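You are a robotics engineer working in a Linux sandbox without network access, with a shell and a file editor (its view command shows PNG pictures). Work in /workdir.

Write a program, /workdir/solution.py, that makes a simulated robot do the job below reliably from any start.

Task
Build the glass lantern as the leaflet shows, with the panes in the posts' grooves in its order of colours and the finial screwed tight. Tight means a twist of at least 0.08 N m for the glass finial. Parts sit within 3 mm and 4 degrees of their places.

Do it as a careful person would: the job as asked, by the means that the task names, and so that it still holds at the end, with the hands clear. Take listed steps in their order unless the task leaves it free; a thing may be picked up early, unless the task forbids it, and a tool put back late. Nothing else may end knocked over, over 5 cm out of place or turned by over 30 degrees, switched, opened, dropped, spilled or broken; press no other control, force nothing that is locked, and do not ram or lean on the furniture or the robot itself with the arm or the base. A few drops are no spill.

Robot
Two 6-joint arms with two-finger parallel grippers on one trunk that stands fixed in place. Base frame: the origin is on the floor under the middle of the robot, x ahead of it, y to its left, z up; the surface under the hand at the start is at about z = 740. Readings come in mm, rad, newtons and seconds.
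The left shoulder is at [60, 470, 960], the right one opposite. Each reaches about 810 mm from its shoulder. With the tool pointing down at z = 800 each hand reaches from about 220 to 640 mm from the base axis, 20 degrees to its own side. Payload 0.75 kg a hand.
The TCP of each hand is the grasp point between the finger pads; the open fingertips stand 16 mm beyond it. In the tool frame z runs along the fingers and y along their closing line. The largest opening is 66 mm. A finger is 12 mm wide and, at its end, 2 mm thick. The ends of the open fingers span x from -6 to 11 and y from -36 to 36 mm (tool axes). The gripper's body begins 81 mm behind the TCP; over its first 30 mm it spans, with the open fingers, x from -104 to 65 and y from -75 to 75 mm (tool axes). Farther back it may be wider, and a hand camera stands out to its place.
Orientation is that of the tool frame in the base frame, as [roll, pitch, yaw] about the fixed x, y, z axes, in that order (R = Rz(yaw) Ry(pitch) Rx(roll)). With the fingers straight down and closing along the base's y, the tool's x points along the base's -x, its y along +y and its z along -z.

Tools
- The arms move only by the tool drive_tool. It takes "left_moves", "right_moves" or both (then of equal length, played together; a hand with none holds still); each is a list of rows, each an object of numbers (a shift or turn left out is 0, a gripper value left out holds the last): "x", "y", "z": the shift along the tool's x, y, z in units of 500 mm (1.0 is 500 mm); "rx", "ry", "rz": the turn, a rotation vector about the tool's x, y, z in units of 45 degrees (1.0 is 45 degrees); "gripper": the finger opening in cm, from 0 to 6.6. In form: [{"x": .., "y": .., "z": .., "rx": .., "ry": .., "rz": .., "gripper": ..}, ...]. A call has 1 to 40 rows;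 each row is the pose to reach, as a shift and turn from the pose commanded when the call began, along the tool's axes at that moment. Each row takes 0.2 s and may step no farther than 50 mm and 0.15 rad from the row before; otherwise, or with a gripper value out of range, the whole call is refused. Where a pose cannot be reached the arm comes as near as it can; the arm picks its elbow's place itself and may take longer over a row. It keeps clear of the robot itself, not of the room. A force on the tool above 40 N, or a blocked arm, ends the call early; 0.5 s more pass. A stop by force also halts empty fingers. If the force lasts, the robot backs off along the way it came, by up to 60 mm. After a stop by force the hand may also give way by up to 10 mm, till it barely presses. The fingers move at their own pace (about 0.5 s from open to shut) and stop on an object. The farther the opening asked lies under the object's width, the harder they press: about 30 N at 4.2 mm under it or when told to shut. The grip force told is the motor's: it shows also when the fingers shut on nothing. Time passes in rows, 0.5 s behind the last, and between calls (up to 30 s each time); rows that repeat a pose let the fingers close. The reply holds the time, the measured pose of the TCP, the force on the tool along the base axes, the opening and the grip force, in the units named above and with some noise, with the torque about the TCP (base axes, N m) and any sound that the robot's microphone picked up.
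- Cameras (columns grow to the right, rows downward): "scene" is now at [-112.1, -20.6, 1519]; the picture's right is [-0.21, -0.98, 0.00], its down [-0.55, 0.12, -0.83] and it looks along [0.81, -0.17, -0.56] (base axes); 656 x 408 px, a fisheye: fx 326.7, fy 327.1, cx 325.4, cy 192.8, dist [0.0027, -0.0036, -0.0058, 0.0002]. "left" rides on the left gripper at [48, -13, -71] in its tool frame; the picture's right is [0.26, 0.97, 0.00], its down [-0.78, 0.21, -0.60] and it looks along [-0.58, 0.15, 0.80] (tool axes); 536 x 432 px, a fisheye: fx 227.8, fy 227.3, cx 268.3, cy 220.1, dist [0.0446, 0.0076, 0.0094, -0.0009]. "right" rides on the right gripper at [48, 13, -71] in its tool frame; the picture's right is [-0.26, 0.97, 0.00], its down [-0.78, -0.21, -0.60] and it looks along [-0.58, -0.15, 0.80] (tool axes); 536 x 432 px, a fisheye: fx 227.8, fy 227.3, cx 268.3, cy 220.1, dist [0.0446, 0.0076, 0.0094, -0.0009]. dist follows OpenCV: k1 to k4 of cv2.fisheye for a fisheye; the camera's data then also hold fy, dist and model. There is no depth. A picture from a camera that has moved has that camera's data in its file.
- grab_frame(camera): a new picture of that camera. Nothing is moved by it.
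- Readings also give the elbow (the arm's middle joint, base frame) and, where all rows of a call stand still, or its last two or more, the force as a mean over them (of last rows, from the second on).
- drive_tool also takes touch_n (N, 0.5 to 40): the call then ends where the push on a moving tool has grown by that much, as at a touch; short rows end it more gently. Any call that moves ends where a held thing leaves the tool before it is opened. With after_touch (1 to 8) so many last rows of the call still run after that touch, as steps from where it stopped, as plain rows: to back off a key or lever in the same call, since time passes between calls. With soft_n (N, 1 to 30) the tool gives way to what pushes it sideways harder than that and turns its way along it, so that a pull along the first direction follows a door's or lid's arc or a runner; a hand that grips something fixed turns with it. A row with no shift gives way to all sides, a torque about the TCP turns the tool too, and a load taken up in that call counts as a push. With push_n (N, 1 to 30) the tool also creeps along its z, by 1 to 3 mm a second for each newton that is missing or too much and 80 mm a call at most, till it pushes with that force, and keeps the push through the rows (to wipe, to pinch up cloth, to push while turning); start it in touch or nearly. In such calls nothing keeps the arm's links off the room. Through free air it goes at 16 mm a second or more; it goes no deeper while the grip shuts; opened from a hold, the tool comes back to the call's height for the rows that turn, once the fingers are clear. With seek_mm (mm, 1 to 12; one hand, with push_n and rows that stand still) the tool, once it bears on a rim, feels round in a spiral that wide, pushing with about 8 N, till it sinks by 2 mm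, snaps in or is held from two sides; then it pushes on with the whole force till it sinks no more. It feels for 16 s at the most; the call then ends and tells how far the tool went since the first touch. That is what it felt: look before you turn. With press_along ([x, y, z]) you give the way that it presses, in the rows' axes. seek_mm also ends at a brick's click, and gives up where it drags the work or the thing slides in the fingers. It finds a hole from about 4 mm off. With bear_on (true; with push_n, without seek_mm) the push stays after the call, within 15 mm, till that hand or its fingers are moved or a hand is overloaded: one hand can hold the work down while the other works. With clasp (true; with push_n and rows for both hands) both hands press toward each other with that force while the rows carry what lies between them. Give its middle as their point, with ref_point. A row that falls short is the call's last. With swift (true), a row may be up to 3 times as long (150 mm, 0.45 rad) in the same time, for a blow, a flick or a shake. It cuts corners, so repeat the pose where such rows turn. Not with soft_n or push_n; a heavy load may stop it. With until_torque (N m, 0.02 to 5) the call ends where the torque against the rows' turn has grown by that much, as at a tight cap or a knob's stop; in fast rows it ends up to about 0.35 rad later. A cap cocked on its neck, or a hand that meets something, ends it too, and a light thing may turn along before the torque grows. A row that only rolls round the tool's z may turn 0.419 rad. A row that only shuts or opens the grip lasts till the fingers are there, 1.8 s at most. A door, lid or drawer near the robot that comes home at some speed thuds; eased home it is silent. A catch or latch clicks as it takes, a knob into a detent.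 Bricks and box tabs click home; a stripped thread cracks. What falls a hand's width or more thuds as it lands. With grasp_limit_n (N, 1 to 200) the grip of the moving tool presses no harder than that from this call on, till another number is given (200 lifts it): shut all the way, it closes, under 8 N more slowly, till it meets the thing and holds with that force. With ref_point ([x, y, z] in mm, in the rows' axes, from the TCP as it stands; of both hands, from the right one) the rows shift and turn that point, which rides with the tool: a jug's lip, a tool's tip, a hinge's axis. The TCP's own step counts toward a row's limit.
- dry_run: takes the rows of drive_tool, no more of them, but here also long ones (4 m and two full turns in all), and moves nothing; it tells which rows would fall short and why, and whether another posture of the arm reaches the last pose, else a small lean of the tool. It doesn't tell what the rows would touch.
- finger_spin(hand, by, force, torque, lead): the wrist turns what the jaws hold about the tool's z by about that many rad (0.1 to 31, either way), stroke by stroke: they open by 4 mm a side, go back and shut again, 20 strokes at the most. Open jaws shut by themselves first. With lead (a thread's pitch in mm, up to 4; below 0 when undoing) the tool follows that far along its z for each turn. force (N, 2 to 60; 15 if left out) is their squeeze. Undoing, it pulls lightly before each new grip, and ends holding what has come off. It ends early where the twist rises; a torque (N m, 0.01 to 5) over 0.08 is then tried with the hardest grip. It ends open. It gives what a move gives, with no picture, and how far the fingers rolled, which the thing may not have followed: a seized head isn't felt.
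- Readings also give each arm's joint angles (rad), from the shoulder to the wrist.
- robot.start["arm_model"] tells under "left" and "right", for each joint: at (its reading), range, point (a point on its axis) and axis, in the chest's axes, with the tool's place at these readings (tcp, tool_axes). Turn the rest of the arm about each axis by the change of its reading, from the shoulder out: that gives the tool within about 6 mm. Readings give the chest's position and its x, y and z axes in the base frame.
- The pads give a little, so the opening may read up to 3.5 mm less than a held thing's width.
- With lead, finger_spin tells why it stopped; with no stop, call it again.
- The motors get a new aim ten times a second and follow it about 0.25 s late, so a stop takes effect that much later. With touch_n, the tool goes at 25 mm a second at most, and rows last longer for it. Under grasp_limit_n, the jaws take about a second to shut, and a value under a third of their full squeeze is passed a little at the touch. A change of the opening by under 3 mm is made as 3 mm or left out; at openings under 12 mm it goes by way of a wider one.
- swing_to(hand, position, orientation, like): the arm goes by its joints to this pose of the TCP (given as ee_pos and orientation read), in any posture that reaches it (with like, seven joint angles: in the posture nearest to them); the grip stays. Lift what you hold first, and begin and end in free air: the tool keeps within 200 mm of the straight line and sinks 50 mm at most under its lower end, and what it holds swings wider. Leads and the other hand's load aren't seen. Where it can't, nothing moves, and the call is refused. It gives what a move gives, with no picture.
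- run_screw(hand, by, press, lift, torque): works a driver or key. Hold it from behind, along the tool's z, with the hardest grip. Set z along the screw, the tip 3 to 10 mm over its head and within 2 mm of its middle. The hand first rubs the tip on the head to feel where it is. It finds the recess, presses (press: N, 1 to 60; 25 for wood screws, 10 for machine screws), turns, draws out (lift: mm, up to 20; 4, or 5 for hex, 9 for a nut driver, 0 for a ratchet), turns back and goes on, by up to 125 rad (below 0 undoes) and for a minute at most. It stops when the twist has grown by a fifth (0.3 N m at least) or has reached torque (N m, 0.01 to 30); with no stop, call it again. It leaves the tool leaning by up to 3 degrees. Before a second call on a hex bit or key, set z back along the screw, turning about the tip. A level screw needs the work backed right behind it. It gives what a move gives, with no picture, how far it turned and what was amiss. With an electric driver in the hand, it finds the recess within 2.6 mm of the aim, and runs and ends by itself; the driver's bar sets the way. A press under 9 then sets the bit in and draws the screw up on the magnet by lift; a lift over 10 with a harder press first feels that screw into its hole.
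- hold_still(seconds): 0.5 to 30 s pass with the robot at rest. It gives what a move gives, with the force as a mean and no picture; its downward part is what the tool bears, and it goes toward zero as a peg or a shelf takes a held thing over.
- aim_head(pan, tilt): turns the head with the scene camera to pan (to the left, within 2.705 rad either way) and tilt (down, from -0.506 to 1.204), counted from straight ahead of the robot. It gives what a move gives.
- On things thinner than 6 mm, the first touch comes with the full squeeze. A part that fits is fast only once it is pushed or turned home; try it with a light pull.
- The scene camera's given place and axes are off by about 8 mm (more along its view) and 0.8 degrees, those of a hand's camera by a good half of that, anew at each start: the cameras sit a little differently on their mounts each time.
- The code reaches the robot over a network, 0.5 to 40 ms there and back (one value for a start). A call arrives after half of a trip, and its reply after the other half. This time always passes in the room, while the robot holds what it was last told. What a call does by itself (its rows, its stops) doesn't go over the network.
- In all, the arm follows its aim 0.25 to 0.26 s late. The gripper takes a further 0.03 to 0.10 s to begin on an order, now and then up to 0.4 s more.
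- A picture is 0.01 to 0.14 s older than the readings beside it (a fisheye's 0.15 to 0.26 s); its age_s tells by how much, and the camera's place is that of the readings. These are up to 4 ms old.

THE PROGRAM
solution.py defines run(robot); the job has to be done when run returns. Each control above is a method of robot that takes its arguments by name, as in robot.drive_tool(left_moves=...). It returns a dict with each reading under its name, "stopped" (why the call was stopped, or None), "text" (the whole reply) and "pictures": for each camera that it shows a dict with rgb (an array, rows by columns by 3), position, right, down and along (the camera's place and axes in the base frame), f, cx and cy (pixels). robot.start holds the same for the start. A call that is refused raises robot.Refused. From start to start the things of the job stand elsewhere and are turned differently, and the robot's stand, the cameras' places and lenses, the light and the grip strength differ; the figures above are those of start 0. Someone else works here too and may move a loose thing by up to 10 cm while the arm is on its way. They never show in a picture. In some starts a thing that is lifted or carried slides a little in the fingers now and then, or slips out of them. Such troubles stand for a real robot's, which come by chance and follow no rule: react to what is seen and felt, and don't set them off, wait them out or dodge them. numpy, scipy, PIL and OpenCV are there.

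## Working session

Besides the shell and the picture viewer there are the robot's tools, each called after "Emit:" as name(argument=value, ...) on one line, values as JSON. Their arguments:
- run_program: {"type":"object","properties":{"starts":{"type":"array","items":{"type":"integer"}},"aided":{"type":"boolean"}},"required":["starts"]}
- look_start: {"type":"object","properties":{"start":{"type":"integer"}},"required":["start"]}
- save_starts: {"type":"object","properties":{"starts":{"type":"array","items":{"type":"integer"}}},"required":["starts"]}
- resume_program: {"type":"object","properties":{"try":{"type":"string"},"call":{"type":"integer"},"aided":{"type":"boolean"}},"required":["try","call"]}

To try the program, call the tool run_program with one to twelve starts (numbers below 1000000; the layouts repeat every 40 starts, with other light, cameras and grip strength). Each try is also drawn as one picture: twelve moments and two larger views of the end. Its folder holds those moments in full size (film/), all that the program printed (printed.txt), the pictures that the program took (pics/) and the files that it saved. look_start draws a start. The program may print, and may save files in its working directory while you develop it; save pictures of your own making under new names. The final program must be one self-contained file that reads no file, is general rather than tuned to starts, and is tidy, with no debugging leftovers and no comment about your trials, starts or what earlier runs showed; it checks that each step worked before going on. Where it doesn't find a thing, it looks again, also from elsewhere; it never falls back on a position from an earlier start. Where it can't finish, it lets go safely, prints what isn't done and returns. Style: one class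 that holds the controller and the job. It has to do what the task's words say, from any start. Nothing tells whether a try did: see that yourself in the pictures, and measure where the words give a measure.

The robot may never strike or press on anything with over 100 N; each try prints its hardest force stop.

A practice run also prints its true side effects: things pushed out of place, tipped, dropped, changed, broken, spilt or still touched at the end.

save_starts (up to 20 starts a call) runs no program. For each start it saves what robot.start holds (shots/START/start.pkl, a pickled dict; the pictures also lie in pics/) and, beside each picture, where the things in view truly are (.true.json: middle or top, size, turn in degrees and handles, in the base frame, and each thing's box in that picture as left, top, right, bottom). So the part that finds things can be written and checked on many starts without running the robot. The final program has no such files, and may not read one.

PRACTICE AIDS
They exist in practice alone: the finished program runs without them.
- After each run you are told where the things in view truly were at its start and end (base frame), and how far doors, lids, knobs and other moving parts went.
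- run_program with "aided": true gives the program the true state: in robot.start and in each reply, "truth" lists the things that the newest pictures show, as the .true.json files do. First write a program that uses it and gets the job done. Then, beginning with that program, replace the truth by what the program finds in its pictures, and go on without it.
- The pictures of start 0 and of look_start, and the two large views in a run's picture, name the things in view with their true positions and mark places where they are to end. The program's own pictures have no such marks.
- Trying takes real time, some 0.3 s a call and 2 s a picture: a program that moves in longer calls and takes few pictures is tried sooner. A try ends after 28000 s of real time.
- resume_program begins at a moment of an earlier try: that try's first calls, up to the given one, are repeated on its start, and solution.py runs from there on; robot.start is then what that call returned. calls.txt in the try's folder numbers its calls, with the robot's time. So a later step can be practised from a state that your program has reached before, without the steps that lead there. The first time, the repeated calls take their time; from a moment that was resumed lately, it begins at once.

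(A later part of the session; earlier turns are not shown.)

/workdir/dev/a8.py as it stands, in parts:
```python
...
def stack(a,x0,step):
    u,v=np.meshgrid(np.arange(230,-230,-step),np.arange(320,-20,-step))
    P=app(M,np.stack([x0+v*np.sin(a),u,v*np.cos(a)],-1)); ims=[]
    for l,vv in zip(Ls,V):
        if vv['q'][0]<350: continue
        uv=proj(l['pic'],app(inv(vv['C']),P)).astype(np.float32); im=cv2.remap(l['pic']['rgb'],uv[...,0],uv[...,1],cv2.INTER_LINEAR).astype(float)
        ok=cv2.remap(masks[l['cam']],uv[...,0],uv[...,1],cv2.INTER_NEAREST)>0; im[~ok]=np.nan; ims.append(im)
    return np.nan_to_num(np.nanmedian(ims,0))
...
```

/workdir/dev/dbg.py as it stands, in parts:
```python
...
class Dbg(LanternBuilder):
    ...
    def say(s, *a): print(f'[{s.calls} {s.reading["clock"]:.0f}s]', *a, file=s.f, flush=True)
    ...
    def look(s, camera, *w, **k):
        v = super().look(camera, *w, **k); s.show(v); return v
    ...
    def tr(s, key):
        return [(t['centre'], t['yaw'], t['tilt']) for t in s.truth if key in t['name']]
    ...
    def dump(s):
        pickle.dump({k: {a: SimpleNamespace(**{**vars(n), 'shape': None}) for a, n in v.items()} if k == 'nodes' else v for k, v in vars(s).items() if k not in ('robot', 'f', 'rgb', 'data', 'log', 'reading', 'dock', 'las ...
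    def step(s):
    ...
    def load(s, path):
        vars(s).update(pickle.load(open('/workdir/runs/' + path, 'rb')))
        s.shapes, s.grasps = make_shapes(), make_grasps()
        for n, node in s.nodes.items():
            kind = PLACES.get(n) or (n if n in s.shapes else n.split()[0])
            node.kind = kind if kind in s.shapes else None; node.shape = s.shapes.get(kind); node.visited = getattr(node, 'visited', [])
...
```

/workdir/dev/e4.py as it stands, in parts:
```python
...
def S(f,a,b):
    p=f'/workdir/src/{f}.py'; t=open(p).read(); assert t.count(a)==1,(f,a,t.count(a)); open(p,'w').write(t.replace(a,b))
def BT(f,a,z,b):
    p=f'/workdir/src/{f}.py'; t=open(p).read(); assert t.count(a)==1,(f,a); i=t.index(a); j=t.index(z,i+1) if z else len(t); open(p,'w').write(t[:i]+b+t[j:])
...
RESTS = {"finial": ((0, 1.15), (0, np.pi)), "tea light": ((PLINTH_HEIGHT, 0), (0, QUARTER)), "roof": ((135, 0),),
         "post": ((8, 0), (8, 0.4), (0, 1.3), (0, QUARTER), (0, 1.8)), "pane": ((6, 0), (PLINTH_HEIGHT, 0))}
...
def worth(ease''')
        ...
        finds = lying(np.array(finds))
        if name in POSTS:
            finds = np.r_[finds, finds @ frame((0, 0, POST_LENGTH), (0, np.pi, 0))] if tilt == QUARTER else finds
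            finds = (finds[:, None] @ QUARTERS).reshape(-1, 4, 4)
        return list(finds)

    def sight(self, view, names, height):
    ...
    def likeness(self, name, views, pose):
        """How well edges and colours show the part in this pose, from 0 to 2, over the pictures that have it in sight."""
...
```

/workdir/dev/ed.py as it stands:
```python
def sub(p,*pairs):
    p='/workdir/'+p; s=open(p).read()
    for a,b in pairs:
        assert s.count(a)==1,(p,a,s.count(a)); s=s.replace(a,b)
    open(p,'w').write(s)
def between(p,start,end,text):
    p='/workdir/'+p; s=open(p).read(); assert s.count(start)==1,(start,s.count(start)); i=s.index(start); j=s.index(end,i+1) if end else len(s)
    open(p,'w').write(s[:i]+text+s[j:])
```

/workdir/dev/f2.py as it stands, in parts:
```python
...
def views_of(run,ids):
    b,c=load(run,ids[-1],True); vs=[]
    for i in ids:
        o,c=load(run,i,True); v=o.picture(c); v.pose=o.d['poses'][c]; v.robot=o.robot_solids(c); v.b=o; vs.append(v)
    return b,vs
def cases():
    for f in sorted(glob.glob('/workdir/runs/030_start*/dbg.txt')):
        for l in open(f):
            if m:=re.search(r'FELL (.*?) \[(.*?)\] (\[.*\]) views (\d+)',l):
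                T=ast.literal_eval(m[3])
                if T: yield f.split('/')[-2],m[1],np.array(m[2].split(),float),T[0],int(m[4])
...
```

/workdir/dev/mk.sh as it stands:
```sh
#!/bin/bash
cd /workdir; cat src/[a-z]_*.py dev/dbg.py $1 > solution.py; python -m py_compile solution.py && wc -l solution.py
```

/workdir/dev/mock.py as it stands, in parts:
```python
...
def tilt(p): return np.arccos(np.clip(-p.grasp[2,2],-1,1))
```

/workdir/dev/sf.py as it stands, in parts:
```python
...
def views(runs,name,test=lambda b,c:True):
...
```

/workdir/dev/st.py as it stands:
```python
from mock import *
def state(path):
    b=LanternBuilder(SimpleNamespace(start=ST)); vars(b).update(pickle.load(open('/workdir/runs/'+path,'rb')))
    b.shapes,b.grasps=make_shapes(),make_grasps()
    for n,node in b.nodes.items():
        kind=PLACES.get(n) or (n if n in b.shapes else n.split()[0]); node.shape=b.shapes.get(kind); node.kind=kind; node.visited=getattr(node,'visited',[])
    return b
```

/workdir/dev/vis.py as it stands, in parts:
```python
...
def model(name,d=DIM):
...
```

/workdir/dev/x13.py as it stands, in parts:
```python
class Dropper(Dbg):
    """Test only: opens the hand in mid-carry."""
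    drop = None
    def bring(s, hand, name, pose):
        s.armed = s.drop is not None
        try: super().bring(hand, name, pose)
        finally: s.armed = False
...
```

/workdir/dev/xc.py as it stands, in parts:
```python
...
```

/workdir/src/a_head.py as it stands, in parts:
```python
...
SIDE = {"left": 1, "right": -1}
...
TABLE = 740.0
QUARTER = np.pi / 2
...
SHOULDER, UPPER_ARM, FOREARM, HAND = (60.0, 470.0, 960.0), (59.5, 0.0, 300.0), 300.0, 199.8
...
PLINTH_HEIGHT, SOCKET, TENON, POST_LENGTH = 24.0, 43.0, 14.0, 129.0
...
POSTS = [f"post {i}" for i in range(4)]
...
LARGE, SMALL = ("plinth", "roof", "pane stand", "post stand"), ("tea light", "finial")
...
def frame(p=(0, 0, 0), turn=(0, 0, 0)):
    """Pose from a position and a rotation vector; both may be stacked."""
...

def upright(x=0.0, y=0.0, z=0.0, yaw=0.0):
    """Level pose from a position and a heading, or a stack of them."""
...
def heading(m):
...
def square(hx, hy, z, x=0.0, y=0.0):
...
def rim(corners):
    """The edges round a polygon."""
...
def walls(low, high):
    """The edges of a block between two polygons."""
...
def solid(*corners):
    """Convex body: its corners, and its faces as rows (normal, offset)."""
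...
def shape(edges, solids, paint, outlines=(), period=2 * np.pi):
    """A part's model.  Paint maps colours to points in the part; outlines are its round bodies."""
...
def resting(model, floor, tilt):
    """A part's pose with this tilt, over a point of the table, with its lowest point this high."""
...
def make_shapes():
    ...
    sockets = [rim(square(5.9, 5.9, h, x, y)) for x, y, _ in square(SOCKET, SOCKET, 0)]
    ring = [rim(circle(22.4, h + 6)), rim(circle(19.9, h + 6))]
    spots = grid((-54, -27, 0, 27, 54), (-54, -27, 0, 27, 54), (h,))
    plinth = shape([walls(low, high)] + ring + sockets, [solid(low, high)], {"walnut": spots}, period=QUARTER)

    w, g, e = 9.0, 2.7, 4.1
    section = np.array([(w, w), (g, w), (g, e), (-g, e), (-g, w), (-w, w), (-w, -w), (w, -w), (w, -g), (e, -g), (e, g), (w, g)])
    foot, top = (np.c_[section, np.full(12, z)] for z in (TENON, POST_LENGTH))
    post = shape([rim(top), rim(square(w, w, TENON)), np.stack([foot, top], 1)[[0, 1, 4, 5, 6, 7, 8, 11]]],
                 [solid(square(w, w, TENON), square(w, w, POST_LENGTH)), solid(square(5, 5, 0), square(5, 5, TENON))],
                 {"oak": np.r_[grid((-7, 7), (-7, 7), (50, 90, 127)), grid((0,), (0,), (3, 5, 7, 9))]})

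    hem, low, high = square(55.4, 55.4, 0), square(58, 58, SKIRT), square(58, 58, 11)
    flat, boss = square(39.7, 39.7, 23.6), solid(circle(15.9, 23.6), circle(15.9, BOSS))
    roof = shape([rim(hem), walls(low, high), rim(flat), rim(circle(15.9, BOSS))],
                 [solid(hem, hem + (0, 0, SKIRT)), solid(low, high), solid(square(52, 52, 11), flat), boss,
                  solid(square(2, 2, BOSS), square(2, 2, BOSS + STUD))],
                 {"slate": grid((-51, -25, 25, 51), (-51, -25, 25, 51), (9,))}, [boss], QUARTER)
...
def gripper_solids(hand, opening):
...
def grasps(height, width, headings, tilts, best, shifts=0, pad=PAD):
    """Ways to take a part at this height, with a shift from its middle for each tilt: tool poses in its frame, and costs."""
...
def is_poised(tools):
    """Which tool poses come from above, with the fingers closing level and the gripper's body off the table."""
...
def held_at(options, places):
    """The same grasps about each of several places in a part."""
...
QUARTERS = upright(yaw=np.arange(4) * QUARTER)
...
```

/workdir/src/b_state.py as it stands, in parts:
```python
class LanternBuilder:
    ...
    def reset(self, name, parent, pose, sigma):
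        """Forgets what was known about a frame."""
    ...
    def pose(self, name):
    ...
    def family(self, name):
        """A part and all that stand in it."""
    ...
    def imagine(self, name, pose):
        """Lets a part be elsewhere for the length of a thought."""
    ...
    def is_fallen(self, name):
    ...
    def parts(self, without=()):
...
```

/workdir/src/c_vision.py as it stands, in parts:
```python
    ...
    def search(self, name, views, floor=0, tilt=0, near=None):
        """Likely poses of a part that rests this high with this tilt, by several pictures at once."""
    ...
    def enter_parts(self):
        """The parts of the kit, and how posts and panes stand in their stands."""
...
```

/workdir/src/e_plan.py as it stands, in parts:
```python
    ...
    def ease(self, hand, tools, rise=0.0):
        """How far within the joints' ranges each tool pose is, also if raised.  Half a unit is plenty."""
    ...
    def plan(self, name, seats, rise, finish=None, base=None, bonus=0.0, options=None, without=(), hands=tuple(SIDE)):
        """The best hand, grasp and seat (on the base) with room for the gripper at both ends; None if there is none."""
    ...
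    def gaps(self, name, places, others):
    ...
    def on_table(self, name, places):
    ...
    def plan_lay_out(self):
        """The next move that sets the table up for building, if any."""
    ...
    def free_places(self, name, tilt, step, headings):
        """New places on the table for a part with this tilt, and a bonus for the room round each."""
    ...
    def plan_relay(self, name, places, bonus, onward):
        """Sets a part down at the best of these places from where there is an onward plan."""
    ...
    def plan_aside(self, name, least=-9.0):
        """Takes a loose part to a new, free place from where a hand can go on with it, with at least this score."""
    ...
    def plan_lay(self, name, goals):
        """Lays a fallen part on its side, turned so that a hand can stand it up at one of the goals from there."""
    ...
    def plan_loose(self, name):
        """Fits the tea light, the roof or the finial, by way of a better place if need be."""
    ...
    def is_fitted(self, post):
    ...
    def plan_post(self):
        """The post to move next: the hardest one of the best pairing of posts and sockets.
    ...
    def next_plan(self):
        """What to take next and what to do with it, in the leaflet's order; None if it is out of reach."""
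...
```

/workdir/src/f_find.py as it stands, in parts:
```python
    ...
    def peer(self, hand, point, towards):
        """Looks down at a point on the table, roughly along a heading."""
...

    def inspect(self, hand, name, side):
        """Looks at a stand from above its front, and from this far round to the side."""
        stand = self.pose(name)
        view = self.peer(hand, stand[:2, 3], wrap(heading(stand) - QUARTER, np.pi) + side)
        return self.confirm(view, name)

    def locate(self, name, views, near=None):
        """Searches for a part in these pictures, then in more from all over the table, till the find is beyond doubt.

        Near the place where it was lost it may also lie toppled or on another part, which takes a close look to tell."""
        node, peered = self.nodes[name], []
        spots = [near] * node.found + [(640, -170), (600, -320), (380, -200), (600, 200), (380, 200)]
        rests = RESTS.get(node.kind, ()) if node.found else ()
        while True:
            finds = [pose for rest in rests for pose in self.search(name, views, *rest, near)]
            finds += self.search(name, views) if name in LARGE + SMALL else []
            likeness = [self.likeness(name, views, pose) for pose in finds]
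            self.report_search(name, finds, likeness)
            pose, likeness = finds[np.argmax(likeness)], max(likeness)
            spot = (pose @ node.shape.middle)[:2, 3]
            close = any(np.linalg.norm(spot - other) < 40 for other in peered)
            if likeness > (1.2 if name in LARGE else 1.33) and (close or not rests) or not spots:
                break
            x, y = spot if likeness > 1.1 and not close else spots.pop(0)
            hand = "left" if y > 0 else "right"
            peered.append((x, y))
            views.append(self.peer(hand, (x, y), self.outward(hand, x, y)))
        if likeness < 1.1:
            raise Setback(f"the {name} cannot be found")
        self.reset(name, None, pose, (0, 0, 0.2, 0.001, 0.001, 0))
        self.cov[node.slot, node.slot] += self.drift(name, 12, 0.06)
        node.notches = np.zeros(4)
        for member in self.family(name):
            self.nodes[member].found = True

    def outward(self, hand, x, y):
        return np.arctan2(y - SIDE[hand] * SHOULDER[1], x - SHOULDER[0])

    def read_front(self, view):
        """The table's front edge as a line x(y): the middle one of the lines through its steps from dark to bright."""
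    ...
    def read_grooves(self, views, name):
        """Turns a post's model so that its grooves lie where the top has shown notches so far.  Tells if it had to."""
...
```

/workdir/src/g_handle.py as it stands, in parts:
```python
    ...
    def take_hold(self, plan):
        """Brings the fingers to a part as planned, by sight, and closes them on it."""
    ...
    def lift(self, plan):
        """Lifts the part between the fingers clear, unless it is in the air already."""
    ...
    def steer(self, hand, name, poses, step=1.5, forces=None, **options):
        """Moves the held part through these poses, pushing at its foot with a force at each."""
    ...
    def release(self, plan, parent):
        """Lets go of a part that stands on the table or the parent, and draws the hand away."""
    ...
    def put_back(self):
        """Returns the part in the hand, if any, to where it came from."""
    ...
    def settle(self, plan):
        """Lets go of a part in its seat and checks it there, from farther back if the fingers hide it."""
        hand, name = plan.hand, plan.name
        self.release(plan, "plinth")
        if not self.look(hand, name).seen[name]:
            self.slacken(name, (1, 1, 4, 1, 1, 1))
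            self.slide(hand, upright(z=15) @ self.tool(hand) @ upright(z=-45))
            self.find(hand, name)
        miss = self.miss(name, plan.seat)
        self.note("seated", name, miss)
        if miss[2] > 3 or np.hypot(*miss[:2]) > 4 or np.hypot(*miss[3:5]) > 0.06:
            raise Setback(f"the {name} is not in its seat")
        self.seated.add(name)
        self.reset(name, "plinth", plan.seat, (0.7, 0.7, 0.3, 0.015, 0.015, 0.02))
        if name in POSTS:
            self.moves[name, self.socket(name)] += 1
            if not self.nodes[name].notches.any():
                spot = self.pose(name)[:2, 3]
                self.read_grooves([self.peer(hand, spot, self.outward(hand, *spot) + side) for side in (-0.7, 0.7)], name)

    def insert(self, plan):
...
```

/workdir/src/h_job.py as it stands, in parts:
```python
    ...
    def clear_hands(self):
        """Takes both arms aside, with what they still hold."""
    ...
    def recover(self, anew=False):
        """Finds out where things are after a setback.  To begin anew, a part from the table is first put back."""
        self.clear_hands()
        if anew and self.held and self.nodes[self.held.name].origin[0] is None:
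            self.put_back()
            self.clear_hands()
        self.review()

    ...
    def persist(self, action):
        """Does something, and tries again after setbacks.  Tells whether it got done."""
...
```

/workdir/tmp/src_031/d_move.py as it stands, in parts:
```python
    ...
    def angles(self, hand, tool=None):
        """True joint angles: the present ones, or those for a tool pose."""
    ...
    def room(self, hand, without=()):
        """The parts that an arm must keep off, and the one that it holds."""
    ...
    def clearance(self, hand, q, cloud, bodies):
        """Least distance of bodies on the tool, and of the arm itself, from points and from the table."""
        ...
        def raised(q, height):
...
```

View /workdir/tmp/m.png

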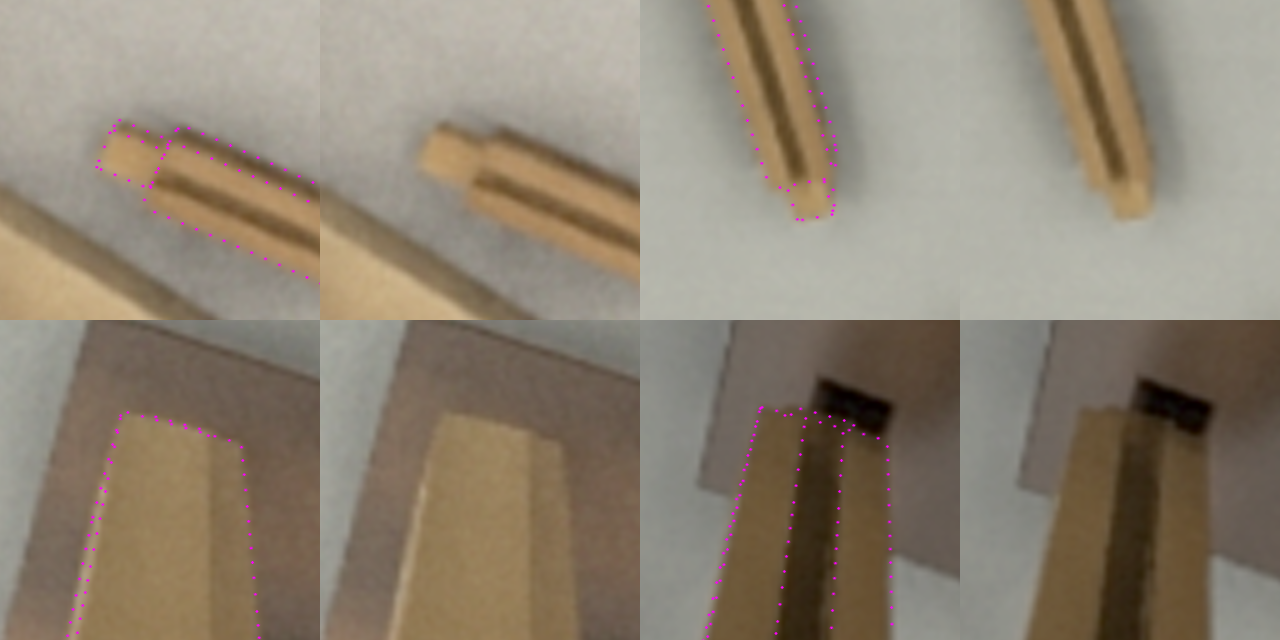

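```bash
cd /workdir/dev; cat > e7.py <<'EOF'
from e4 import *
S(A,'''    post = shape([rim(top), rim(square(w, w, TENON)), np.stack([foot, top], 1)[[0, 1, 4, 5, 6, 7, 8, 11]]],
                 [solid(square(w, w, TENON), square(w, w, POST_LENGTH)), solid(square(5, 5, 0), square(5, 5, TENON))],''',
'''    tenon, shoulder = (square(5.1, 5.1, 0), square(5.1, 5.1, TENON)), square(w, w, TENON)
    post = shape([rim(top), rim(shoulder), np.stack([foot, top], 1)[[0, 1, 4, 5, 6, 7, 8, 11]], walls(*tenon)],
                 [solid(shoulder, square(w, w, POST_LENGTH)), solid(*tenon)],''')
S(F,'''            x, y = spot if likeness > 1.1 and not close else spots.pop(0)
            hand = "left" if y > 0 else "right"
            peered.append((x, y))
            views.append(self.peer(hand, (x, y), self.outward(hand, x, y)))
''','''            peered.append(spot if likeness > 1.1 and not close else spots.pop(0))
            views += self.look_round(*peered[-1], (-0.6, 0.6) if rests else (0,))
''')
S(F,'''    def outward(self, hand, x, y):
        return np.arctan2(y - SIDE[hand] * SHOULDER[1], x - SHOULDER[0])

''','')
S(F,'''    def inspect(self''','''    def look_round(self, x, y, sides):
        """Looks down at a point with the nearer hand, from this far round to each side."""
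        hand = "left" if y > 0 else "right"
        return [self.peer(hand, (x, y), np.arctan2(y - SIDE[hand] * SHOULDER[1], x - SHOULDER[0]) + side) for side in sides]

    def inspect(self''')
S(G,'''                spot = self.pose(name)[:2, 3]
                self.read_grooves([self.peer(hand, spot, self.outward(hand, *spot) + side) for side in (-0.7, 0.7)], name)
''','''                self.read_grooves(self.look_round(*self.pose(name)[:2, 3], (-0.7, 0, 0.7)), name)
''')
S(H,'''            self.put_back()
            self.clear_hands()
''','''            name = self.held.name
            self.put_back()
            self.clear_hands()
            self.doubtful[name] = self.pose(name)[:2, 3], []
''')
S(C,'''        if name in POSTS:
            finds = np.r_[finds, finds @ frame((0, 0, POST_LENGTH), (0, np.pi, 0))] if tilt == QUARTER else finds
            finds = (finds[:, None] @ QUARTERS).reshape(-1, 4, 4)
        return list(finds)
''','''        return list((finds[:, None] @ QUARTERS).reshape(-1, 4, 4) if name in POSTS else finds)
''')
EOF
python e7.py; timeout 570 python f2.py post | grep -v true | cut -c1-100
```

```text
     (0, 1.8):1.53@21/143 (0, 1.6):1.53@3/-39 (0, 1.3):1.50@14/-39 (8, 0.4):1.37@81/179 9s
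     (0, 1.6):1.65@2/-92 (0, 1.8):1.53@8/-86 (0, 1.3):1.46@239/-47 (8, 0.4):1.23@179/-175 8s
     (0, 1.6):1.53@8/175 (0, 1.8):1.52@6/171 (0, 1.3):1.50@5/-9 (8, 0):1.31@154 8s
     (0, 1.6):1.68@159/-180 (8, 0.4):1.64@3/-112 (0, 1.8):1.64@153/171 (0, 1.3):1.63@154/-10 8s
     (0, 1.6):1.64@11/-167 (0, 1.3):1.46@12/-168 (0, 1.8):1.39@6/13 (8, 0):1.35@107 9s
     (0, 1.6):1.59@10/179 (0, 1.3):1.40@12/-177 (0, 1.8):1.35@5/-1 (8, 0):1.10@53 9s
     (0, 1.6):1.70@6/98 (0, 1.3):1.55@7/102 (0, 1.8):1.51@11/93 (8, 0.4):1.32@111/172 9s
     (0, 1.6):1.65@4/171 (0, 1.3):1.47@5/170 (0, 1.8):1.37@18/-9 (8, 0.4):1.22@219/179 8s
     (0, 1.6):1.66@5/-179 (0, 1.3):1.57@6/-179 (0, 1.8):1.36@15/1 (8, 0):1.34@181 9s
     (0, 1.6):1.61@7/-140 (0, 1.3):1.43@11/-143 (0, 1.8):1.42@143/3 (8, 0):1.25@149 8s
     (0, 1.6):1.67@2/36 (0, 1.3):1.52@5/41 (0, 1.8):1.37@37/-140 (8, 0.4):1.34@223/107 9s
     (0, 1.6):1.63@150/36 (0, 1.3):1.60@3/-170 (0, 1.8):1.42@16/9 (8, 0):1.18@50 9s
     (0, 1.6):1.58@7/-162 (0, 1.3):1.43@7/-163 (8, 0.4):1.40@160/151 (0, 1.8):1.31@7/14 9s
     (0, 1.6):1.61@65/-161 (0, 1.8):1.60@4/-99 (0, 1.3):1.57@4/81 (8, 0.4):1.27@193/151 9s
     (8, 0):1.64@225 (0, 1.6):1.63@8/-134 (8, 0.4):1.42@223/-134 (0, 1.3):1.41@8/-139 8s
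```

```bash
cd /workdir/dev; cat > e8.py <<'EOF'
from e4 import *
S(A,'(0, 1.3), (0, QUARTER), (0, 1.8))','(0, 1.35), (0, QUARTER))')
S(C,'''        return list((finds[:, None] @ QUARTERS).reshape(-1, 4, 4) if name in POSTS else finds)
''','''        return list((finds[:, None] @ POST_WAYS[:8 if tilt > 1 else 4]).reshape(-1, 4, 4) if name in POSTS else finds)
''')
S(A,'''POST_SEATS = QUARTERS''','''# The ways round that a post can fill the same room.
POST_WAYS = np.r_[QUARTERS, frame((0, 0, POST_LENGTH + TENON), (0, np.pi, 0)) @ QUARTERS]
# Where the parts belong, in the plinth's frame.
POST_SEATS = QUARTERS''')
S(A,'''# Where the parts belong, in the plinth's frame.
QUARTERS''','''QUARTERS''')
EOF
python e8.py; cat > f4.py <<'EOF'
from f2 import *
def one(c):
    run,name,at,T,n0=c; b,vs=views_of(run,[n0,n0+1,n0+2,n0+4,n0+5]); res=[]
    y,t=np.radians(T[1]-90),np.radians(T[2]); z=np.array([np.cos(y)*np.sin(t),np.sin(y)*np.sin(t),np.cos(t)])
    for rest in RESTS['post']:
        for p in b.search(name,vs,*rest,np.array(T[0][:2])+30):
            d=np.linalg.norm((p@b.nodes[name].shape.middle)[:2,3]-T[0][:2])
            if d<45: res.append((b.likeness(name,vs,p),d,np.degrees(np.arccos(p[:3,2]@z))))
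    res.sort(reverse=True); f=lambda r:'%.2f@%.0f/%.0f'%r[0] if r else '-'
    return f'{run[9:]} t{T[2]} right '+f([r for r in res if r[2]<40])+' wrong '+f([r for r in res if r[2]>=40])
if __name__=='__main__':
    from multiprocessing import Pool
    with Pool(2) as P:
        for o in P.imap(one,[c for c in cases() if c[1].startswith('post')]): print(o,flush=True)
EOF
timeout 570 python f4.py
```

```text
0 t99 right 1.53@25/4 wrong 1.53@11/176
0 t90 right 1.64@2/1 wrong 1.50@15/179
1 t103 right 1.55@16/2 wrong 1.52@6/178
1 t24 right 1.64@3/5 wrong -
10 t90 right 1.63@11/1 wrong 1.44@3/167
10 t90 right 1.41@7/3 wrong 1.63@7/177
12 t90 right 1.70@6/0 wrong 1.49@19/180
12 t90 right 1.41@15/3 wrong 1.65@4/177
13 t90 right 1.40@16/6 wrong 1.66@5/174
13 t90 right 1.41@13/1 wrong 1.63@7/179
4 t90 right 1.68@2/0 wrong 1.55@38/180
4 t74 right 1.59@2/4 wrong 1.44@12/176
5 t90 right 1.59@7/1 wrong 1.35@9/179
5 t95 right 1.61@10/8 wrong 1.54@5/172
7 t90 right 1.42@7/2 wrong 1.63@9/178
```

```bash
cd /workdir/dev; cat res.sh; cat > f5.py <<'EOF'
from st import *
import re
def wt(b,p): return np.arcsin(-(b.pose(p.name)@p.grasp)[2,0])
def one(a):
    path,seed=a; b=state(path); rs=np.random.default_rng(seed); t0=time.time()
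    p=b.next_plan(); name=p.name
    if name not in POSTS: name='finial'
    if name=='finial' and b.nodes[name].parent is not None: return ''
    tl=QUARTER if name in POSTS else rs.choice([1.15,np.pi])
    while True:
        m=upright(rs.uniform(290,520),rs.uniform(-300,350),0,rs.uniform(0,6.3))@resting(b.nodes[name].shape,0,tl)
        if b.gaps(name,m,b.parts([name]))>(12 if name in POSTS else 18) and b.on_table(name,m[None])[0]: break
    b.nodes[name].parent,b.nodes[name].pose=None,m
    o=f'{path[9:]} {name} n{len(b.seated)} ({m[0,3]:.0f},{m[1,3]:.0f}) t{tl:.1f} gap{b.gaps(name,m,b.parts([name])):.0f}: '
    for _ in range(5):
        p=b.plan_post() if name in POSTS else b.plan_loose(name)
        if p is None: o+='NONE!!'; break
        o+=f'{p.finish.__name__[:3]}{p.hand[0]} {wt(b,p):.1f}>{tilt(p):.1f} s{p.score*100:.0f}, '
        if p.finish.__name__!='set_down': break
        b.nodes[name].visited.append(p.seat); s=p.seat
        if name=='finial' and s[2,2]<.5: s=upright(*s[:2,3],0,np.arctan2(s[1,2],s[0,2])+rs.normal()*.4)@resting(b.nodes[name].shape,0,1.15)
        b.nodes[name].pose=s
    else: o+='LOOP!!'
    return o+f' {time.time()-t0:.0f}s'
if __name__=='__main__':
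    J=[]
    for f in sorted(glob.glob('/workdir/runs/029_start*/dbg.txt')):
        t=open(f).read(); r=f.split('/')[-2]
        c=re.findall(r'DUMP (\d+)\n.*PLAN (post|roof)',t)
        J+=[f'{r}/state{n}.pkl' for n,k in c]
    from multiprocessing import Pool
    with Pool(2) as P:
        for o in P.imap(one,[(j,i+int(sys.argv[1])) for i,j in enumerate(J)]):
            if o: print(o,flush=True)
EOF
timeout 570 python f5.py 0 > ../tmp/f5.txt 2>&1; wc -l ../tmp/f5.txt; grep -c '!!' ../tmp/f5.txt; head -40 ../tmp/f5.txt | cut -c1-150
```

```text
#!/bin/bash
# res.sh RUN CALL xN.py
cd /workdir; dev/mk.sh "dev/xc.py dev/$3"; echo "RESUME='$1/state$2.pkl'" >> solution.py
94 ../tmp/f5.txt
16
320/state72.pkl post 3 n1 (406,-96) t1.6 gap56: setr 0.4>2.0 s20, insr -0.7>0.9 s35,  1s
320/state94.pkl post 0 n2 (542,-14) t1.6 gap37: setr -0.1>1.5 s29, insr -0.7>0.9 s35,  0s
320/state116.pkl post 1 n3 (344,-328) t1.6 gap46: insr -0.7>0.9 s35,  0s
320/state137.pkl post 2 n4 (288,-85) t1.6 gap40: setr -0.4>1.1 s38, insr -0.7>0.9 s35,  0s
320/state279.pkl finial n9 (430,-55) t3.1 gap34: setr -0.6>2.6 s13, setr -0.3>0.8 s44, stal 0.0>0.0 s44,  1s
321/state60.pkl post 0 n1 (506,-238) t1.6 gap12: NONE!! 1s
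321/state81.pkl post 3 n2 (280,-215) t1.6 gap43: insr -0.7>0.9 s35,  0s
321/state102.pkl post 1 n3 (272,295) t1.6 gap22: setl 0.2>1.8 s-9, insl -0.7>0.9 s35,  0s
321/state123.pkl post 2 n4 (374,154) t1.6 gap16: setl 0.0>1.6 s19, insl -0.7>0.9 s35,  0s
321/state257.pkl finial n9 (513,-288) t1.1 gap42: setr -0.2>0.9 s48, setl 0.5>0.5 s39, stal 0.0>0.0 s55,  1s
323/state69.pkl post 3 n1 (479,-109) t1.6 gap37: insr -0.7>0.9 s29,  1s
323/state94.pkl post 2 n2 (458,-72) t1.6 gap18: setr 0.6>2.2 s6, insl -0.7>0.9 s-0,  0s
323/state116.pkl post 0 n3 (478,-98) t1.6 gap20: setr 0.5>2.0 s-2, insr -0.7>0.9 s31,  0s
323/state137.pkl post 1 n4 (491,-55) t1.6 gap63: insr -0.7>0.9 s21,  0s
323/state268.pkl finial n9 (436,69) t1.1 gap42: setr -0.7>0.5 s37, star 0.0>0.0 s55,  0s
324/state78.pkl post 0 n1 (436,16) t1.6 gap67: setl 0.8>2.4 s-8, insl -0.7>0.9 s35,  2s
324/state103.pkl post 1 n2 (306,95) t1.6 gap29: setl -0.3>1.3 s37, insl -0.7>0.9 s35,  0s
324/state125.pkl post 2 n3 (393,162) t1.6 gap22: setl 0.2>1.8 s23, insl -0.7>0.9 s35,  0s
324/state146.pkl post 3 n4 (368,356) t1.6 gap14: insl -0.7>0.9 s7,  0s
324/state281.pkl finial n9 (503,-16) t3.1 gap58: setl -0.7>2.5 s-14, setl -0.3>0.8 s48, stal 0.0>0.0 s30,  1s
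325/state53.pkl post 0 n1 (334,402) t1.6 gap15: setl -0.4>1.1 s38, insl -0.7>0.9 s35,  2s
325/state80.pkl post 1 n2 (485,156) t1.6 gap30: setl 0.2>1.8 s23, insl -0.7>0.9 s35,  0s
325/state114.pkl post 2 n3 (356,75) t1.6 gap35: setl -0.1>1.4 s31, insl -0.7>0.9 s35,  0s
325/state139.pkl post 3 n4 (405,70) t1.6 gap25: setl -0.4>1.1 s38, insl -0.7>0.9 s35,  0s
325/state295.pkl finial n9 (396,74) t1.1 gap24: setl 0.4>1.5 s13, setl -0.2>0.9 s48, stal 0.0>0.0 s8,  2s
327/state75.pkl post 0 n1 (352,-359) t1.6 gap13: setr 0.7>2.3 s3, insr -0.7>0.9 s35,  2s
327/state99.pkl post 1 n2 (387,183) t1.6 gap13: setl 0.0>1.6 s25, insl -0.7>0.9 s35,  0s
327/state130.pkl post 2 n3 (510,45) t1.6 gap15: NONE!! 0s
327/state151.pkl post 3 n4 (479,339) t1.6 gap25: setl -0.1>1.4 s32, insl -0.7>0.9 s35,  0s
327/state291.pkl finial n9 (406,38) t3.1 gap28: setl -0.6>2.6 s13, setl -0.2>0.9 s48, star 0.0>0.0 s21,  1s
328/state55.pkl post 3 n1 (562,-54) t1.6 gap16: NONE!! 1s
328/state81.pkl post 0 n2 (527,-199) t1.6 gap28: NONE!! 0s
328/state105.pkl post 2 n3 (301,156) t1.6 gap91: setl -0.4>1.2 s38, insl -0.7>0.9 s35,  0s
328/state127.pkl post 1 n4 (337,104) t1.6 gap20: setl -0.1>1.5 s7, insl -0.7>0.9 s35,  0s
328/state281.pkl finial n9 (392,221) t1.1 gap28: setl -0.2>0.9 s48, setr 0.5>0.5 s31, star 0.0>0.0 s53,  1s
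332/state74.pkl post 2 n1 (369,350) t1.6 gap32: insl -0.7>0.9 s35,  2s
332/state101.pkl post 3 n2 (412,204) t1.6 gap24: insl -0.7>0.9 s35,  0s
332/state127.pkl post 0 n3 (329,-186) t1.6 gap13: NONE!! 0s
332/state153.pkl post 1 n4 (373,290) t1.6 gap31: setl -0.4>1.1 s38, insl -0.7>0.9 s35,  0s
332/state295.pkl finial n9 (423,214) t3.1 gap26: setl -0.6>2.6 s13, setl -0.2>0.9 s32, stal 0.0>0.0 s52,  1s
```

```bash
cd /workdir/dev; cat > e9.py <<'EOF'
from e4 import *
S(A,'''def make_grasps():
    tilts, turns = np.array([0, 0.15, 0.3, 0.45, 0.6, 0.68, 0.75, 0.83, 0.9]), np.arange(0.45, 2.7, 0.075)
''','''def pickups(heights, width, headings):
    """Ways to take a fallen part: square to its axis, at these heights and with any lean."""
    options = grasps(0, width, headings, np.arange(0.45, 2.7, 0.075), 0, pad=(3, 0, 12))
    options.opening = width + 14
    return held_at(options, upright(z=heights))


def make_grasps():
    tilts = np.array([0, 0.15, 0.3, 0.45, 0.6, 0.68, 0.75, 0.83, 0.9])
''')
BT(A,'            "fallen post": grasps','            "screwing"','''            "fallen post": pickups((POST_LENGTH - 21, 82, 56, 30), 18, 4),
            "fallen tea light": pickups((11,), 38, 24),
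            "fallen finial": pickups((17,), 28, 24),
''')
BT(E,'    def options(self','    def rate_grasps','''    def options(self, name):
        """The grasps that suit a part as it lies.  A fallen one is best taken near its top, with a small lean."""
        kind = self.nodes[name].kind
        if not self.is_fallen(name):
            return self.grasps[kind]
        every = self.grasps[f"fallen {kind}"]
        poses = every.poses[is_poised(self.pose(name) @ every.poses)]
        cost = (np.square((self.pose(name) @ poses)[:, 2, :2]) @ (0.4, 2) + 0.3 * np.square(np.minimum(poses[:, 2, 2], 0) + 1)
                + 0.003 * (every.poses[:, 2, 3].max() - poses[:, 2, 3]))
        return SimpleNamespace(poses=poses, cost=cost, width=every.width, opening=every.opening)

''')
EOF
python e9.py; sed -i 's/s{p.score\*100:.0f}, /z{p.grasp[2,3]:.0f} s{p.score*100:.0f}, /' f5.py; timeout 570 python f5.py 0 > ../tmp/f5.txt 2>&1; wc -l ../tmp/f5.txt; grep '!!' ../tmp/f5.txt; grep -o 'ins. [-.0-9>]* z[0-9]*' ../tmp/f5.txt | sort | uniq -c; awk '{print $NF}' ../tmp/f5.txt | sort -n | tail -3
```

```text
94 ../tmp/f5.txt
321/state60.pkl post 0 n1 (506,-238) t1.6 gap12: NONE!! 1s
327/state130.pkl post 2 n3 (510,45) t1.6 gap15: NONE!! 0s
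328/state81.pkl post 0 n2 (527,-199) t1.6 gap28: NONE!! 0s
332/state127.pkl post 0 n3 (329,-186) t1.6 gap13: NONE!! 0s
333/state261.pkl finial n9 (368,141) t3.1 gap45: NONE!! 1s
359/state64.pkl post 0 n2 (403,-244) t1.6 gap77: NONE!! 0s
359/state143.pkl post 3 n4 (522,39) t1.6 gap19: NONE!! 0s
359/state327.pkl post 3 n4 (449,-211) t1.6 gap35: NONE!! 4s
359/state596.pkl post 3 n4 (449,-187) t1.6 gap31: NONE!! 0s
359/state638.pkl post 3 n4 (409,-300) t1.6 gap31: NONE!! 6s
359/state681.pkl post 3 n4 (407,-224) t1.6 gap73: NONE!! 3s
359/state860.pkl post 3 n4 (555,30) t1.6 gap16: NONE!! 4s
     28 insl -0.7>0.9 z118
      6 insl -0.7>0.9 z40
      6 insl -0.7>0.9 z66
      2 insl -0.7>0.9 z92
     18 insl 0.9>0.9 z115
      8 insr -0.7>0.9 z118
      2 insr -0.7>0.9 z40
      2 insr -0.7>0.9 z66
4s
4s
6s
```

```bash
cd /workdir/dev; cat > e10.py <<'EOF'
from e4 import *
BT(A,'def pickups(','def make_grasps','''def pickups(height, width, headings):
    """Ways to take a fallen part: square to its axis, with any lean."""
    options = grasps(height, width, headings, np.arange(0.45, 2.7, 0.075), 0, pad=(3, 0, 12))
    options.opening = width + 14
    return options


''')
BT(A,'            "fallen post": pick','            "screwing"','''            "fallen post": pickups(POST_LENGTH - 21, 18, 4),
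            "fallen tea light": pickups(11, 38, 24),
            "fallen finial": pickups(17, 28, 24),
''')
BT(E,'    def options(self','    def rate_grasps','''    def options(self, name):
        """The grasps that suit a part as it lies.  For a fallen one the hand should lean little, now and when it is raised."""
        kind = self.nodes[name].kind
        if not self.is_fallen(name):
            return self.grasps[kind]
        every = self.grasps[f"fallen {kind}"]
        poses = every.poses[is_poised(self.pose(name) @ every.poses)]
        cost = np.square((self.pose(name) @ poses)[:, 2, :2]) @ (0.4, 2) + 0.3 * np.square(np.minimum(poses[:, 2, 2], 0) + 1)
        return SimpleNamespace(poses=poses, cost=cost, width=every.width, opening=every.opening)

''')
S(E,'def plan_relay(self, name, places, bonus, onward):','def plan_relay(self, name, places, bonus, onward, options=None):')
S(E,'self.plan(name, places, 30, self.set_down, bonus=bonus)):','self.plan(name, places, 30, self.set_down, bonus=bonus, options=options)):')
S(E,'''        return self.plan_relay(name, places, use + bonus, lambda: self.plan(name, goals, 35))
''','''        taking = held_at(self.options(name), upright(z=(-26, 0, -52, -78) if name in POSTS else (0,)))
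        return self.plan_relay(name, places, use + bonus, lambda: self.plan(name, goals, 35), taking)
''')
S(E,'''        cloud = self.room("left", [*self.family(name), *without]).cloud
''','''        cloud = self.room("left", [*without, *([] if self.is_fallen(name) else self.family(name))]).cloud
''')
EOF
python e10.py; sed -i "s/    b.nodes\[name\].parent,b.nodes\[name\].pose=None,m/    b.nodes[name].parent,b.nodes[name].pose=None,m; b.seated.discard(name); pickle.dump((path,name,m),open(f'..\/tmp\/case{seed}.pkl','wb'))/; s/o=f'{path\[9:\]}/o=f'{seed} {path[9:]}/; s/        J+=\[f'{r}\/state{n}.pkl' for n,k in c\]/        J+=[f'{r}\/state{n}.pkl' for n,k in c][:6]/" f5.py; timeout 570 python f5.py 0 > ../tmp/f5.txt 2>&1; wc -l ../tmp/f5.txt; grep '!!' ../tmp/f5.txt; grep -o 'ins. [-.0-9>]* z[0-9]*' ../tmp/f5.txt | sort | uniq -c
```

```text
61 ../tmp/f5.txt
5 321/state60.pkl post 0 n1 (506,-238) t1.6 gap12: NONE!! 1s
27 327/state130.pkl post 2 n3 (510,45) t1.6 gap15: NONE!! 0s
31 328/state81.pkl post 0 n2 (527,-199) t1.6 gap28: NONE!! 0s
37 332/state127.pkl post 0 n3 (329,-186) t1.6 gap13: NONE!! 0s
44 333/state261.pkl finial n9 (368,141) t3.1 gap45: NONE!! 1s
56 359/state64.pkl post 0 n2 (403,-244) t1.6 gap77: NONE!! 0s
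59 359/state143.pkl post 3 n4 (522,39) t1.6 gap19: NONE!! 0s
     30 insl -0.7>0.9 z118
     14 insr -0.7>0.9 z118
```

```bash
cd /workdir/dev; cat > f6.py <<'EOF'
from st import *
for s in map(int,sys.argv[1:]):
    path,name,m=pickle.load(open(f'../tmp/case{s}.pkl','rb')); b=state(path); b.nodes[name].parent,b.nodes[name].pose=None,m; b.seated.discard(name)
    pl,bo=b.free_places(name,QUARTER,50,12); tk=held_at(b.options(name),upright(z=(-26,0,-52,-78) if name in POSTS else (0,))); cloud=b.room('left',[]).cloud
    o=f'{s} places {len(pl)} opts {len(tk.poses)}'
    for h in SIDE:
        e=b.ease(h,m@tk.poses,35); c=np.array([b.clearance(h,b.angles(h,t),cloud,gripper_solids(h,tk.opening)) for t in m@tk.poses])
        o+=f' {h}: reach {(e>.03).sum()} room {((e>.03)&(c>4)).sum()} maxc {c[e>.03].max() if (e>.03).any() else 0:.0f}'
    print(o,{n:int(b.gaps(name,m,[n])) for n in LARGE},np.degrees(np.arctan2(m[1,2],m[0,2])).round())
EOF
python f6.py 5 27 31 37 44 56 59
```

```text
5 places 165 opts 88 left: reach 0 room 0 maxc 0 right: reach 7 room 0 maxc -4 {'plinth': 258, 'roof': 441, 'pane stand': 12, 'post stand': 466} -159.0
27 places 213 opts 88 left: reach 0 room 0 maxc 0 right: reach 15 room 0 maxc 1 {'plinth': 53, 'roof': 187, 'pane stand': 14, 'post stand': 27} -126.0
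31 places 152 opts 88 left: reach 0 room 0 maxc 0 right: reach 71 room 0 maxc 0 {'plinth': 172, 'roof': 469, 'pane stand': 27, 'post stand': 347} -117.0
37 places 261 opts 88 left: reach 19 room 0 maxc -28 right: reach 88 room 0 maxc -7 {'plinth': 13, 'roof': 188, 'pane stand': 31, 'post stand': 316} 120.0
44 places 470 opts 72 left: reach 64 room 33 maxc 7 right: reach 10 room 0 maxc -3 {'plinth': 52, 'roof': 44, 'pane stand': 242, 'post stand': 139} -137.0
56 places 144 opts 88 left: reach 0 room 0 maxc 0 right: reach 0 room 0 maxc 0 {'plinth': 115, 'roof': 400, 'pane stand': 77, 'post stand': 306} -146.0
59 places 149 opts 88 left: reach 0 room 0 maxc 0 right: reach 28 room 0 maxc -6 {'plinth': 39, 'roof': 156, 'pane stand': 19, 'post stand': 54} -105.0
```

```bash
cd /workdir/dev; cat > e11.py <<'EOF'
from e4 import *
BT(A,'def pickups(','def make_grasps','''def pickups(heights, width, headings):
    """Ways to take a fallen part: square to its axis, at one of these heights and with any lean."""
    tilts = np.arange(0.45, 2.6, 0.075)
    options = grasps(0, width, headings, np.r_[tilts, -tilts], 0, pad=LOW_PAD)
    options.opening = width + 14
    return held_at(options, upright(z=heights))


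''')
S(A,'PAD = (2.5, 0.0, 8.0)\n','PAD, LOW_PAD = (2.5, 0.0, 8.0), (3.0, 0.0, 12.0)\n')
BT(A,'            "fallen post": pick','            "screwing"','''            "fallen post": pickups((82, 108, 56, 30), 18, 4),
            "fallen tea light": pickups((11,), 38, 24),
            "fallen finial": pickups((17,), 28, 24),
            "raising": grasps(POST_LENGTH - 21, 18, 4, tilts[4:], 0.6, pad=LOW_PAD),
''')
S(E,'def plan_relay(self, name, places, bonus, onward, options=None):','def plan_relay(self, name, places, bonus, onward):')
S(E,'self.plan(name, places, 30, self.set_down, bonus=bonus, options=options)):','self.plan(name, places, 30, self.set_down, bonus=bonus)):')
BT(E,'    def plan_lay(self','    def plan_loose','''    def plan_lay(self, name, goals, options=None):
        """Lays a fallen part on its side, turned so that a hand can stand it up at one of the goals from there."""
        if not (self.is_fallen(name) and len(goals)):
            return None
        places, bonus = self.free_places(name, QUARTER, 50, 12)
        with self.imagine(name, resting(self.nodes[name].shape, 0, QUARTER)):
            options = options or self.options(name)
        use = [np.minimum(self.ease(hand, places[:, None] @ options.poses, 35), self.ease(hand, goals[:, None] @ options.poses, 35).max(0))
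               for hand in SIDE]
        bonus += worth(np.max(use, 0), options).max(1)
        return self.plan_relay(name, places, bonus, lambda: self.plan(name, goals, 35, options=options))

''')
S(E,'''                return self.plan(name, free, 35, self.insert, "plinth") or self.plan_lay(name, self.pose("plinth") @ free)
''','''                options = self.grasps["raising" if self.is_fallen(name) else "post"]
                return (self.plan(name, free, 35, self.insert, "plinth", options=options)
                        or self.plan_lay(name, self.pose("plinth") @ free, options))
''')
EOF
python e11.py; for s in 0 100; do timeout 280 python f5.py $s > ../tmp/f5.txt 2>&1; wc -l < ../tmp/f5.txt; grep '!!' ../tmp/f5.txt; awk '{print $NF}' ../tmp/f5.txt | sort -n | tail -1; done; grep finial ../tmp/f5.txt | cut -d: -f2
```

```text
61
5 321/state60.pkl post 0 n1 (506,-238) t1.6 gap12: NONE!! 1s
31 328/state81.pkl post 0 n2 (527,-199) t1.6 gap28: NONE!! 0s
37 332/state127.pkl post 0 n3 (329,-186) t1.6 gap13: NONE!! 0s
44 333/state261.pkl finial n9 (368,141) t3.1 gap45: NONE!! 1s
59 359/state143.pkl post 3 n4 (522,39) t1.6 gap19: NONE!! 6s
6s
61
104 320/state279.pkl finial n9 (385,119) t3.1 gap24: NONE!! 1s
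129 327/state291.pkl finial n9 (469,215) t3.1 gap39: NONE!! 1s
138 332/state153.pkl post 1 n4 (396,-55) t1.6 gap15: NONE!! 0s
153 345/state143.pkl post 3 n4 (456,12) t1.6 gap12: NONE!! 0s
2s
 NONE!! 1s
 setl -0.6>2.6 z9 s9, setl -0.2>0.9 z27 s48, stal 0.0>0.0 z25 s55,  1s
 setl -0.2>0.9 z27 s48, setr 0.3>0.3 z29 s45, star 0.0>0.0 z25 s55,  0s
 setl -0.3>0.8 z27 s36, stal 0.0>0.0 z25 s30,  0s
 setl -0.6>2.6 z9 s13, setl -0.3>0.8 z27 s47, stal 0.0>0.0 z25 s8,  2s
 NONE!! 1s
 setl -0.6>2.6 z9 s13, setl -0.2>0.9 z27 s48, setr 0.5>0.5 z29 s23, star 0.0>0.0 z25 s53,  1s
 setl -0.2>0.9 z27 s48, stal 0.0>0.0 z25 s52,  0s
 setr -0.2>0.9 z27 s48, star 0.0>0.0 z25 s53,  0s
 setr -0.2>0.9 z27 s46, star 0.0>0.0 z25 s52,  0s
 setl -0.2>0.9 z27 s48, setr 0.5>0.5 z29 s33, star 0.0>0.0 z25 s50,  0s
```

```bash
cd /workdir/dev; cat > e12.py <<'EOF'
from e4 import *
S(A,'pickups((11,), 38, 24)','pickups((11,), 38, 12)')
S(A,'pickups((17,), 28, 24)','pickups((17,), 28, 12)')
BT(E,'    def plan_lay(self','    def plan_loose','''    def plan_lay(self, name, goals, options=None):
        """Lays a fallen part on its side, turned so that a hand can stand it up at one of the goals from there."""
        if not (self.is_fallen(name) and len(goals)):
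            return None
        model, (places, bonus) = self.nodes[name].shape, self.free_places(name, QUARTER, 40, 12)
        with self.imagine(name, resting(model, 0, QUARTER)):
            raising = options or self.options(name)
        use = [np.minimum(self.ease(hand, places[:, None] @ raising.poses, 35),
                          self.ease(hand, goals[:, None] @ raising.poses, 35).max(0)) for hand in SIDE]
        bonus += worth(np.max(use, 0), raising).max(1)
        if not model.period:
            places = places @ upright(yaw=self.random.integers(12, size=len(places)) * np.pi / 6)
        return self.plan_relay(name, places, bonus, lambda: self.plan(name, goals, 35, options=options))

''')
EOF
python e12.py; sed -i "s/    if name not in POSTS: name='finial'/    if name not in POSTS or len(sys.argv)>2: name='finial'/" f5.py; timeout 280 python f5.py 0 f > ../tmp/f5.txt 2>&1; wc -l < ../tmp/f5.txt; grep '!!' ../tmp/f5.txt; awk '{print $NF}' ../tmp/f5.txt | sort -n | tail -1; grep finial ../tmp/f5.txt | cut -d: -f2 | head -14
```

```text
61
8 321/state123.pkl finial n4 (517,-93) t3.1 gap56: NONE!! 1s
38 332/state153.pkl finial n4 (417,-16) t1.1 gap21: NONE!! 1s
53 345/state143.pkl finial n4 (455,-85) t3.1 gap24: NONE!! 0s
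3s
 setr -0.7>2.5 z9 s10, setr -0.4>0.8 z28 s33, stal 0.0>0.0 z25 s52,  2s
 setl -0.4>0.8 z28 s47, stal 0.0>0.0 z25 s53,  0s
 setl 0.9>2.2 z7 s-37, setr -0.2>0.9 z27 s45, stal 0.0>0.0 z25 s45,  1s
 setl -0.7>2.5 z9 s-7, setl 0.6>0.6 z25 s36, stal 0.0>0.0 z25 s53,  1s
 setr 0.9>2.2 z7 s1, setr -0.2>0.9 z27 s45, stal 0.0>0.0 z25 s44,  1s
 setl 0.9>2.2 z7 s-4, setl -0.2>0.9 z27 s48, stal 0.0>0.0 z25 s55,  2s
 setl -0.2>0.9 z27 s-9, stal 0.0>0.0 z25 s55,  0s
 setl -0.7>2.5 z9 s-19, setl -0.5>0.7 z28 s44, stal 0.0>0.0 z25 s55,  1s
 NONE!! 1s
 setr -0.2>0.9 z27 s48, setl 0.5>0.5 z29 s39, stal 0.0>0.0 z25 s55,  1s
 setl -0.7>2.5 z9 s-37, setl -0.4>0.8 z28 s17, star 0.0>0.0 z25 s55,  2s
 setl 0.2>0.9 z22 s48, setl -0.4>0.8 z28 s47, setr 0.3>0.3 z29 s50, star 0.0>0.0 z25 s55,  1s
 setl -0.7>2.5 z9 s10, setl -0.3>0.8 z27 s48, setr 0.3>0.3 z29 s46, star 0.0>0.0 z25 s55,  1s
 setl -0.7>2.5 z9 s10, setl -0.3>0.8 z27 s48, setr 0.3>0.3 z29 s46, star 0.0>0.0 z25 s55,  1s
```

```bash
cd /workdir/dev; cat > x15.py <<'EOF'
def told(b, key):
    b.look('scene'); b.say('TRUTH', key, [t for t in b.tr(key) if key != 'corner post' or t[0][0] < 480 or t[2] > 3])
def tip(b, name, tl):
    every = b.grasps['fallen ' + name]; keep = is_poised(b.pose(name) @ every.poses)
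    o = SimpleNamespace(**{**vars(every), 'poses': every.poses[keep], 'cost': np.zeros(keep.sum())})
    places, bonus = b.free_places(name, tl, 40, 12)
    places = places @ upright(yaw=b.random.integers(12, size=len(places)) * np.pi / 6)
    p = b.plan(name, places, 30, None, bonus=bonus + b.rs.uniform(0, .3, len(places)), options=o)
    if p is None: return False
    b.take_hold(p); b.lift(p); b.bring(p.hand, name, upright(z=25) @ p.seat); b.steer(p.hand, name, [upright(z=2) @ p.seat], 10); b.release(p, None)
    b.reset(name, None, upright(*(p.seat @ b.nodes[name].shape.middle)[:2, 3], TABLE), (2, 2, .2, .001, .001, 0)); b.clear_hands()
    return True
def job(b):
    b.enter_parts(); b.persist(b.unfold); b.persist(b.survey)
    b.rs = rs = np.random.default_rng(int(abs(b.pose('plinth')[0, 3]) * 1000) % 100000)
    for _ in range(6):
        if not b.plan_lay_out(): break
        b.persist(b.step)
    b.nodes['site'].pose = b.pose('plinth')
    try: tipped = tip(b, 'finial', 1.6)
    except Setback as e: tipped = False; b.say('TIPFAIL', e); b.persist(b.recover)
    if tipped:
        told(b, 'finial'); b.next_plan = lambda: b.plan_aside('finial')
        for _ in range(4):
            if not b.persist(b.step): break
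            told(b, 'finial')
            if not b.is_fallen('finial'): break
        del b.next_plan
    b.drop = rs.uniform(.5, .95)
    for _ in range(5):
        if 'tea light' in b.seated or not b.persist(b.step): break
    for k in range(2):
        b.drop = rs.uniform(.2, .8)
        for _ in range(6):
            if not b.persist(b.step): return
            if all(b.is_fitted(n) or b.nodes[n].parent == 'post stand' for n in POSTS): break
        b.clear_hands(); told(b, 'corner post'); b.say('BELIEF', [(b.pose(n)[:2, 3], np.degrees(heading(b.pose(n))).round()) for n in POSTS if n in b.seated])
EOF
sed -i "s/'dock', 'last_view', /'dock', 'next_plan', 'doubtful', /" dbg.py; cd ..; dev/mk.sh "dev/xc.py dev/x13.py dev/x15.py"; cat dev/lg.sh
```

```text
1976 solution.py
#!/bin/bash
grep -v " look " /workdir/runs/$1/dbg.txt | grep -v "'touch_n': 12} None" | sed 's/array//g; s/np.True_/T/g; s/np.False_/F/g; s/True/T/g; s/NOTE //; s/  */ /g; s/\[ /[/g' | cut -c1-${2:-170}
```

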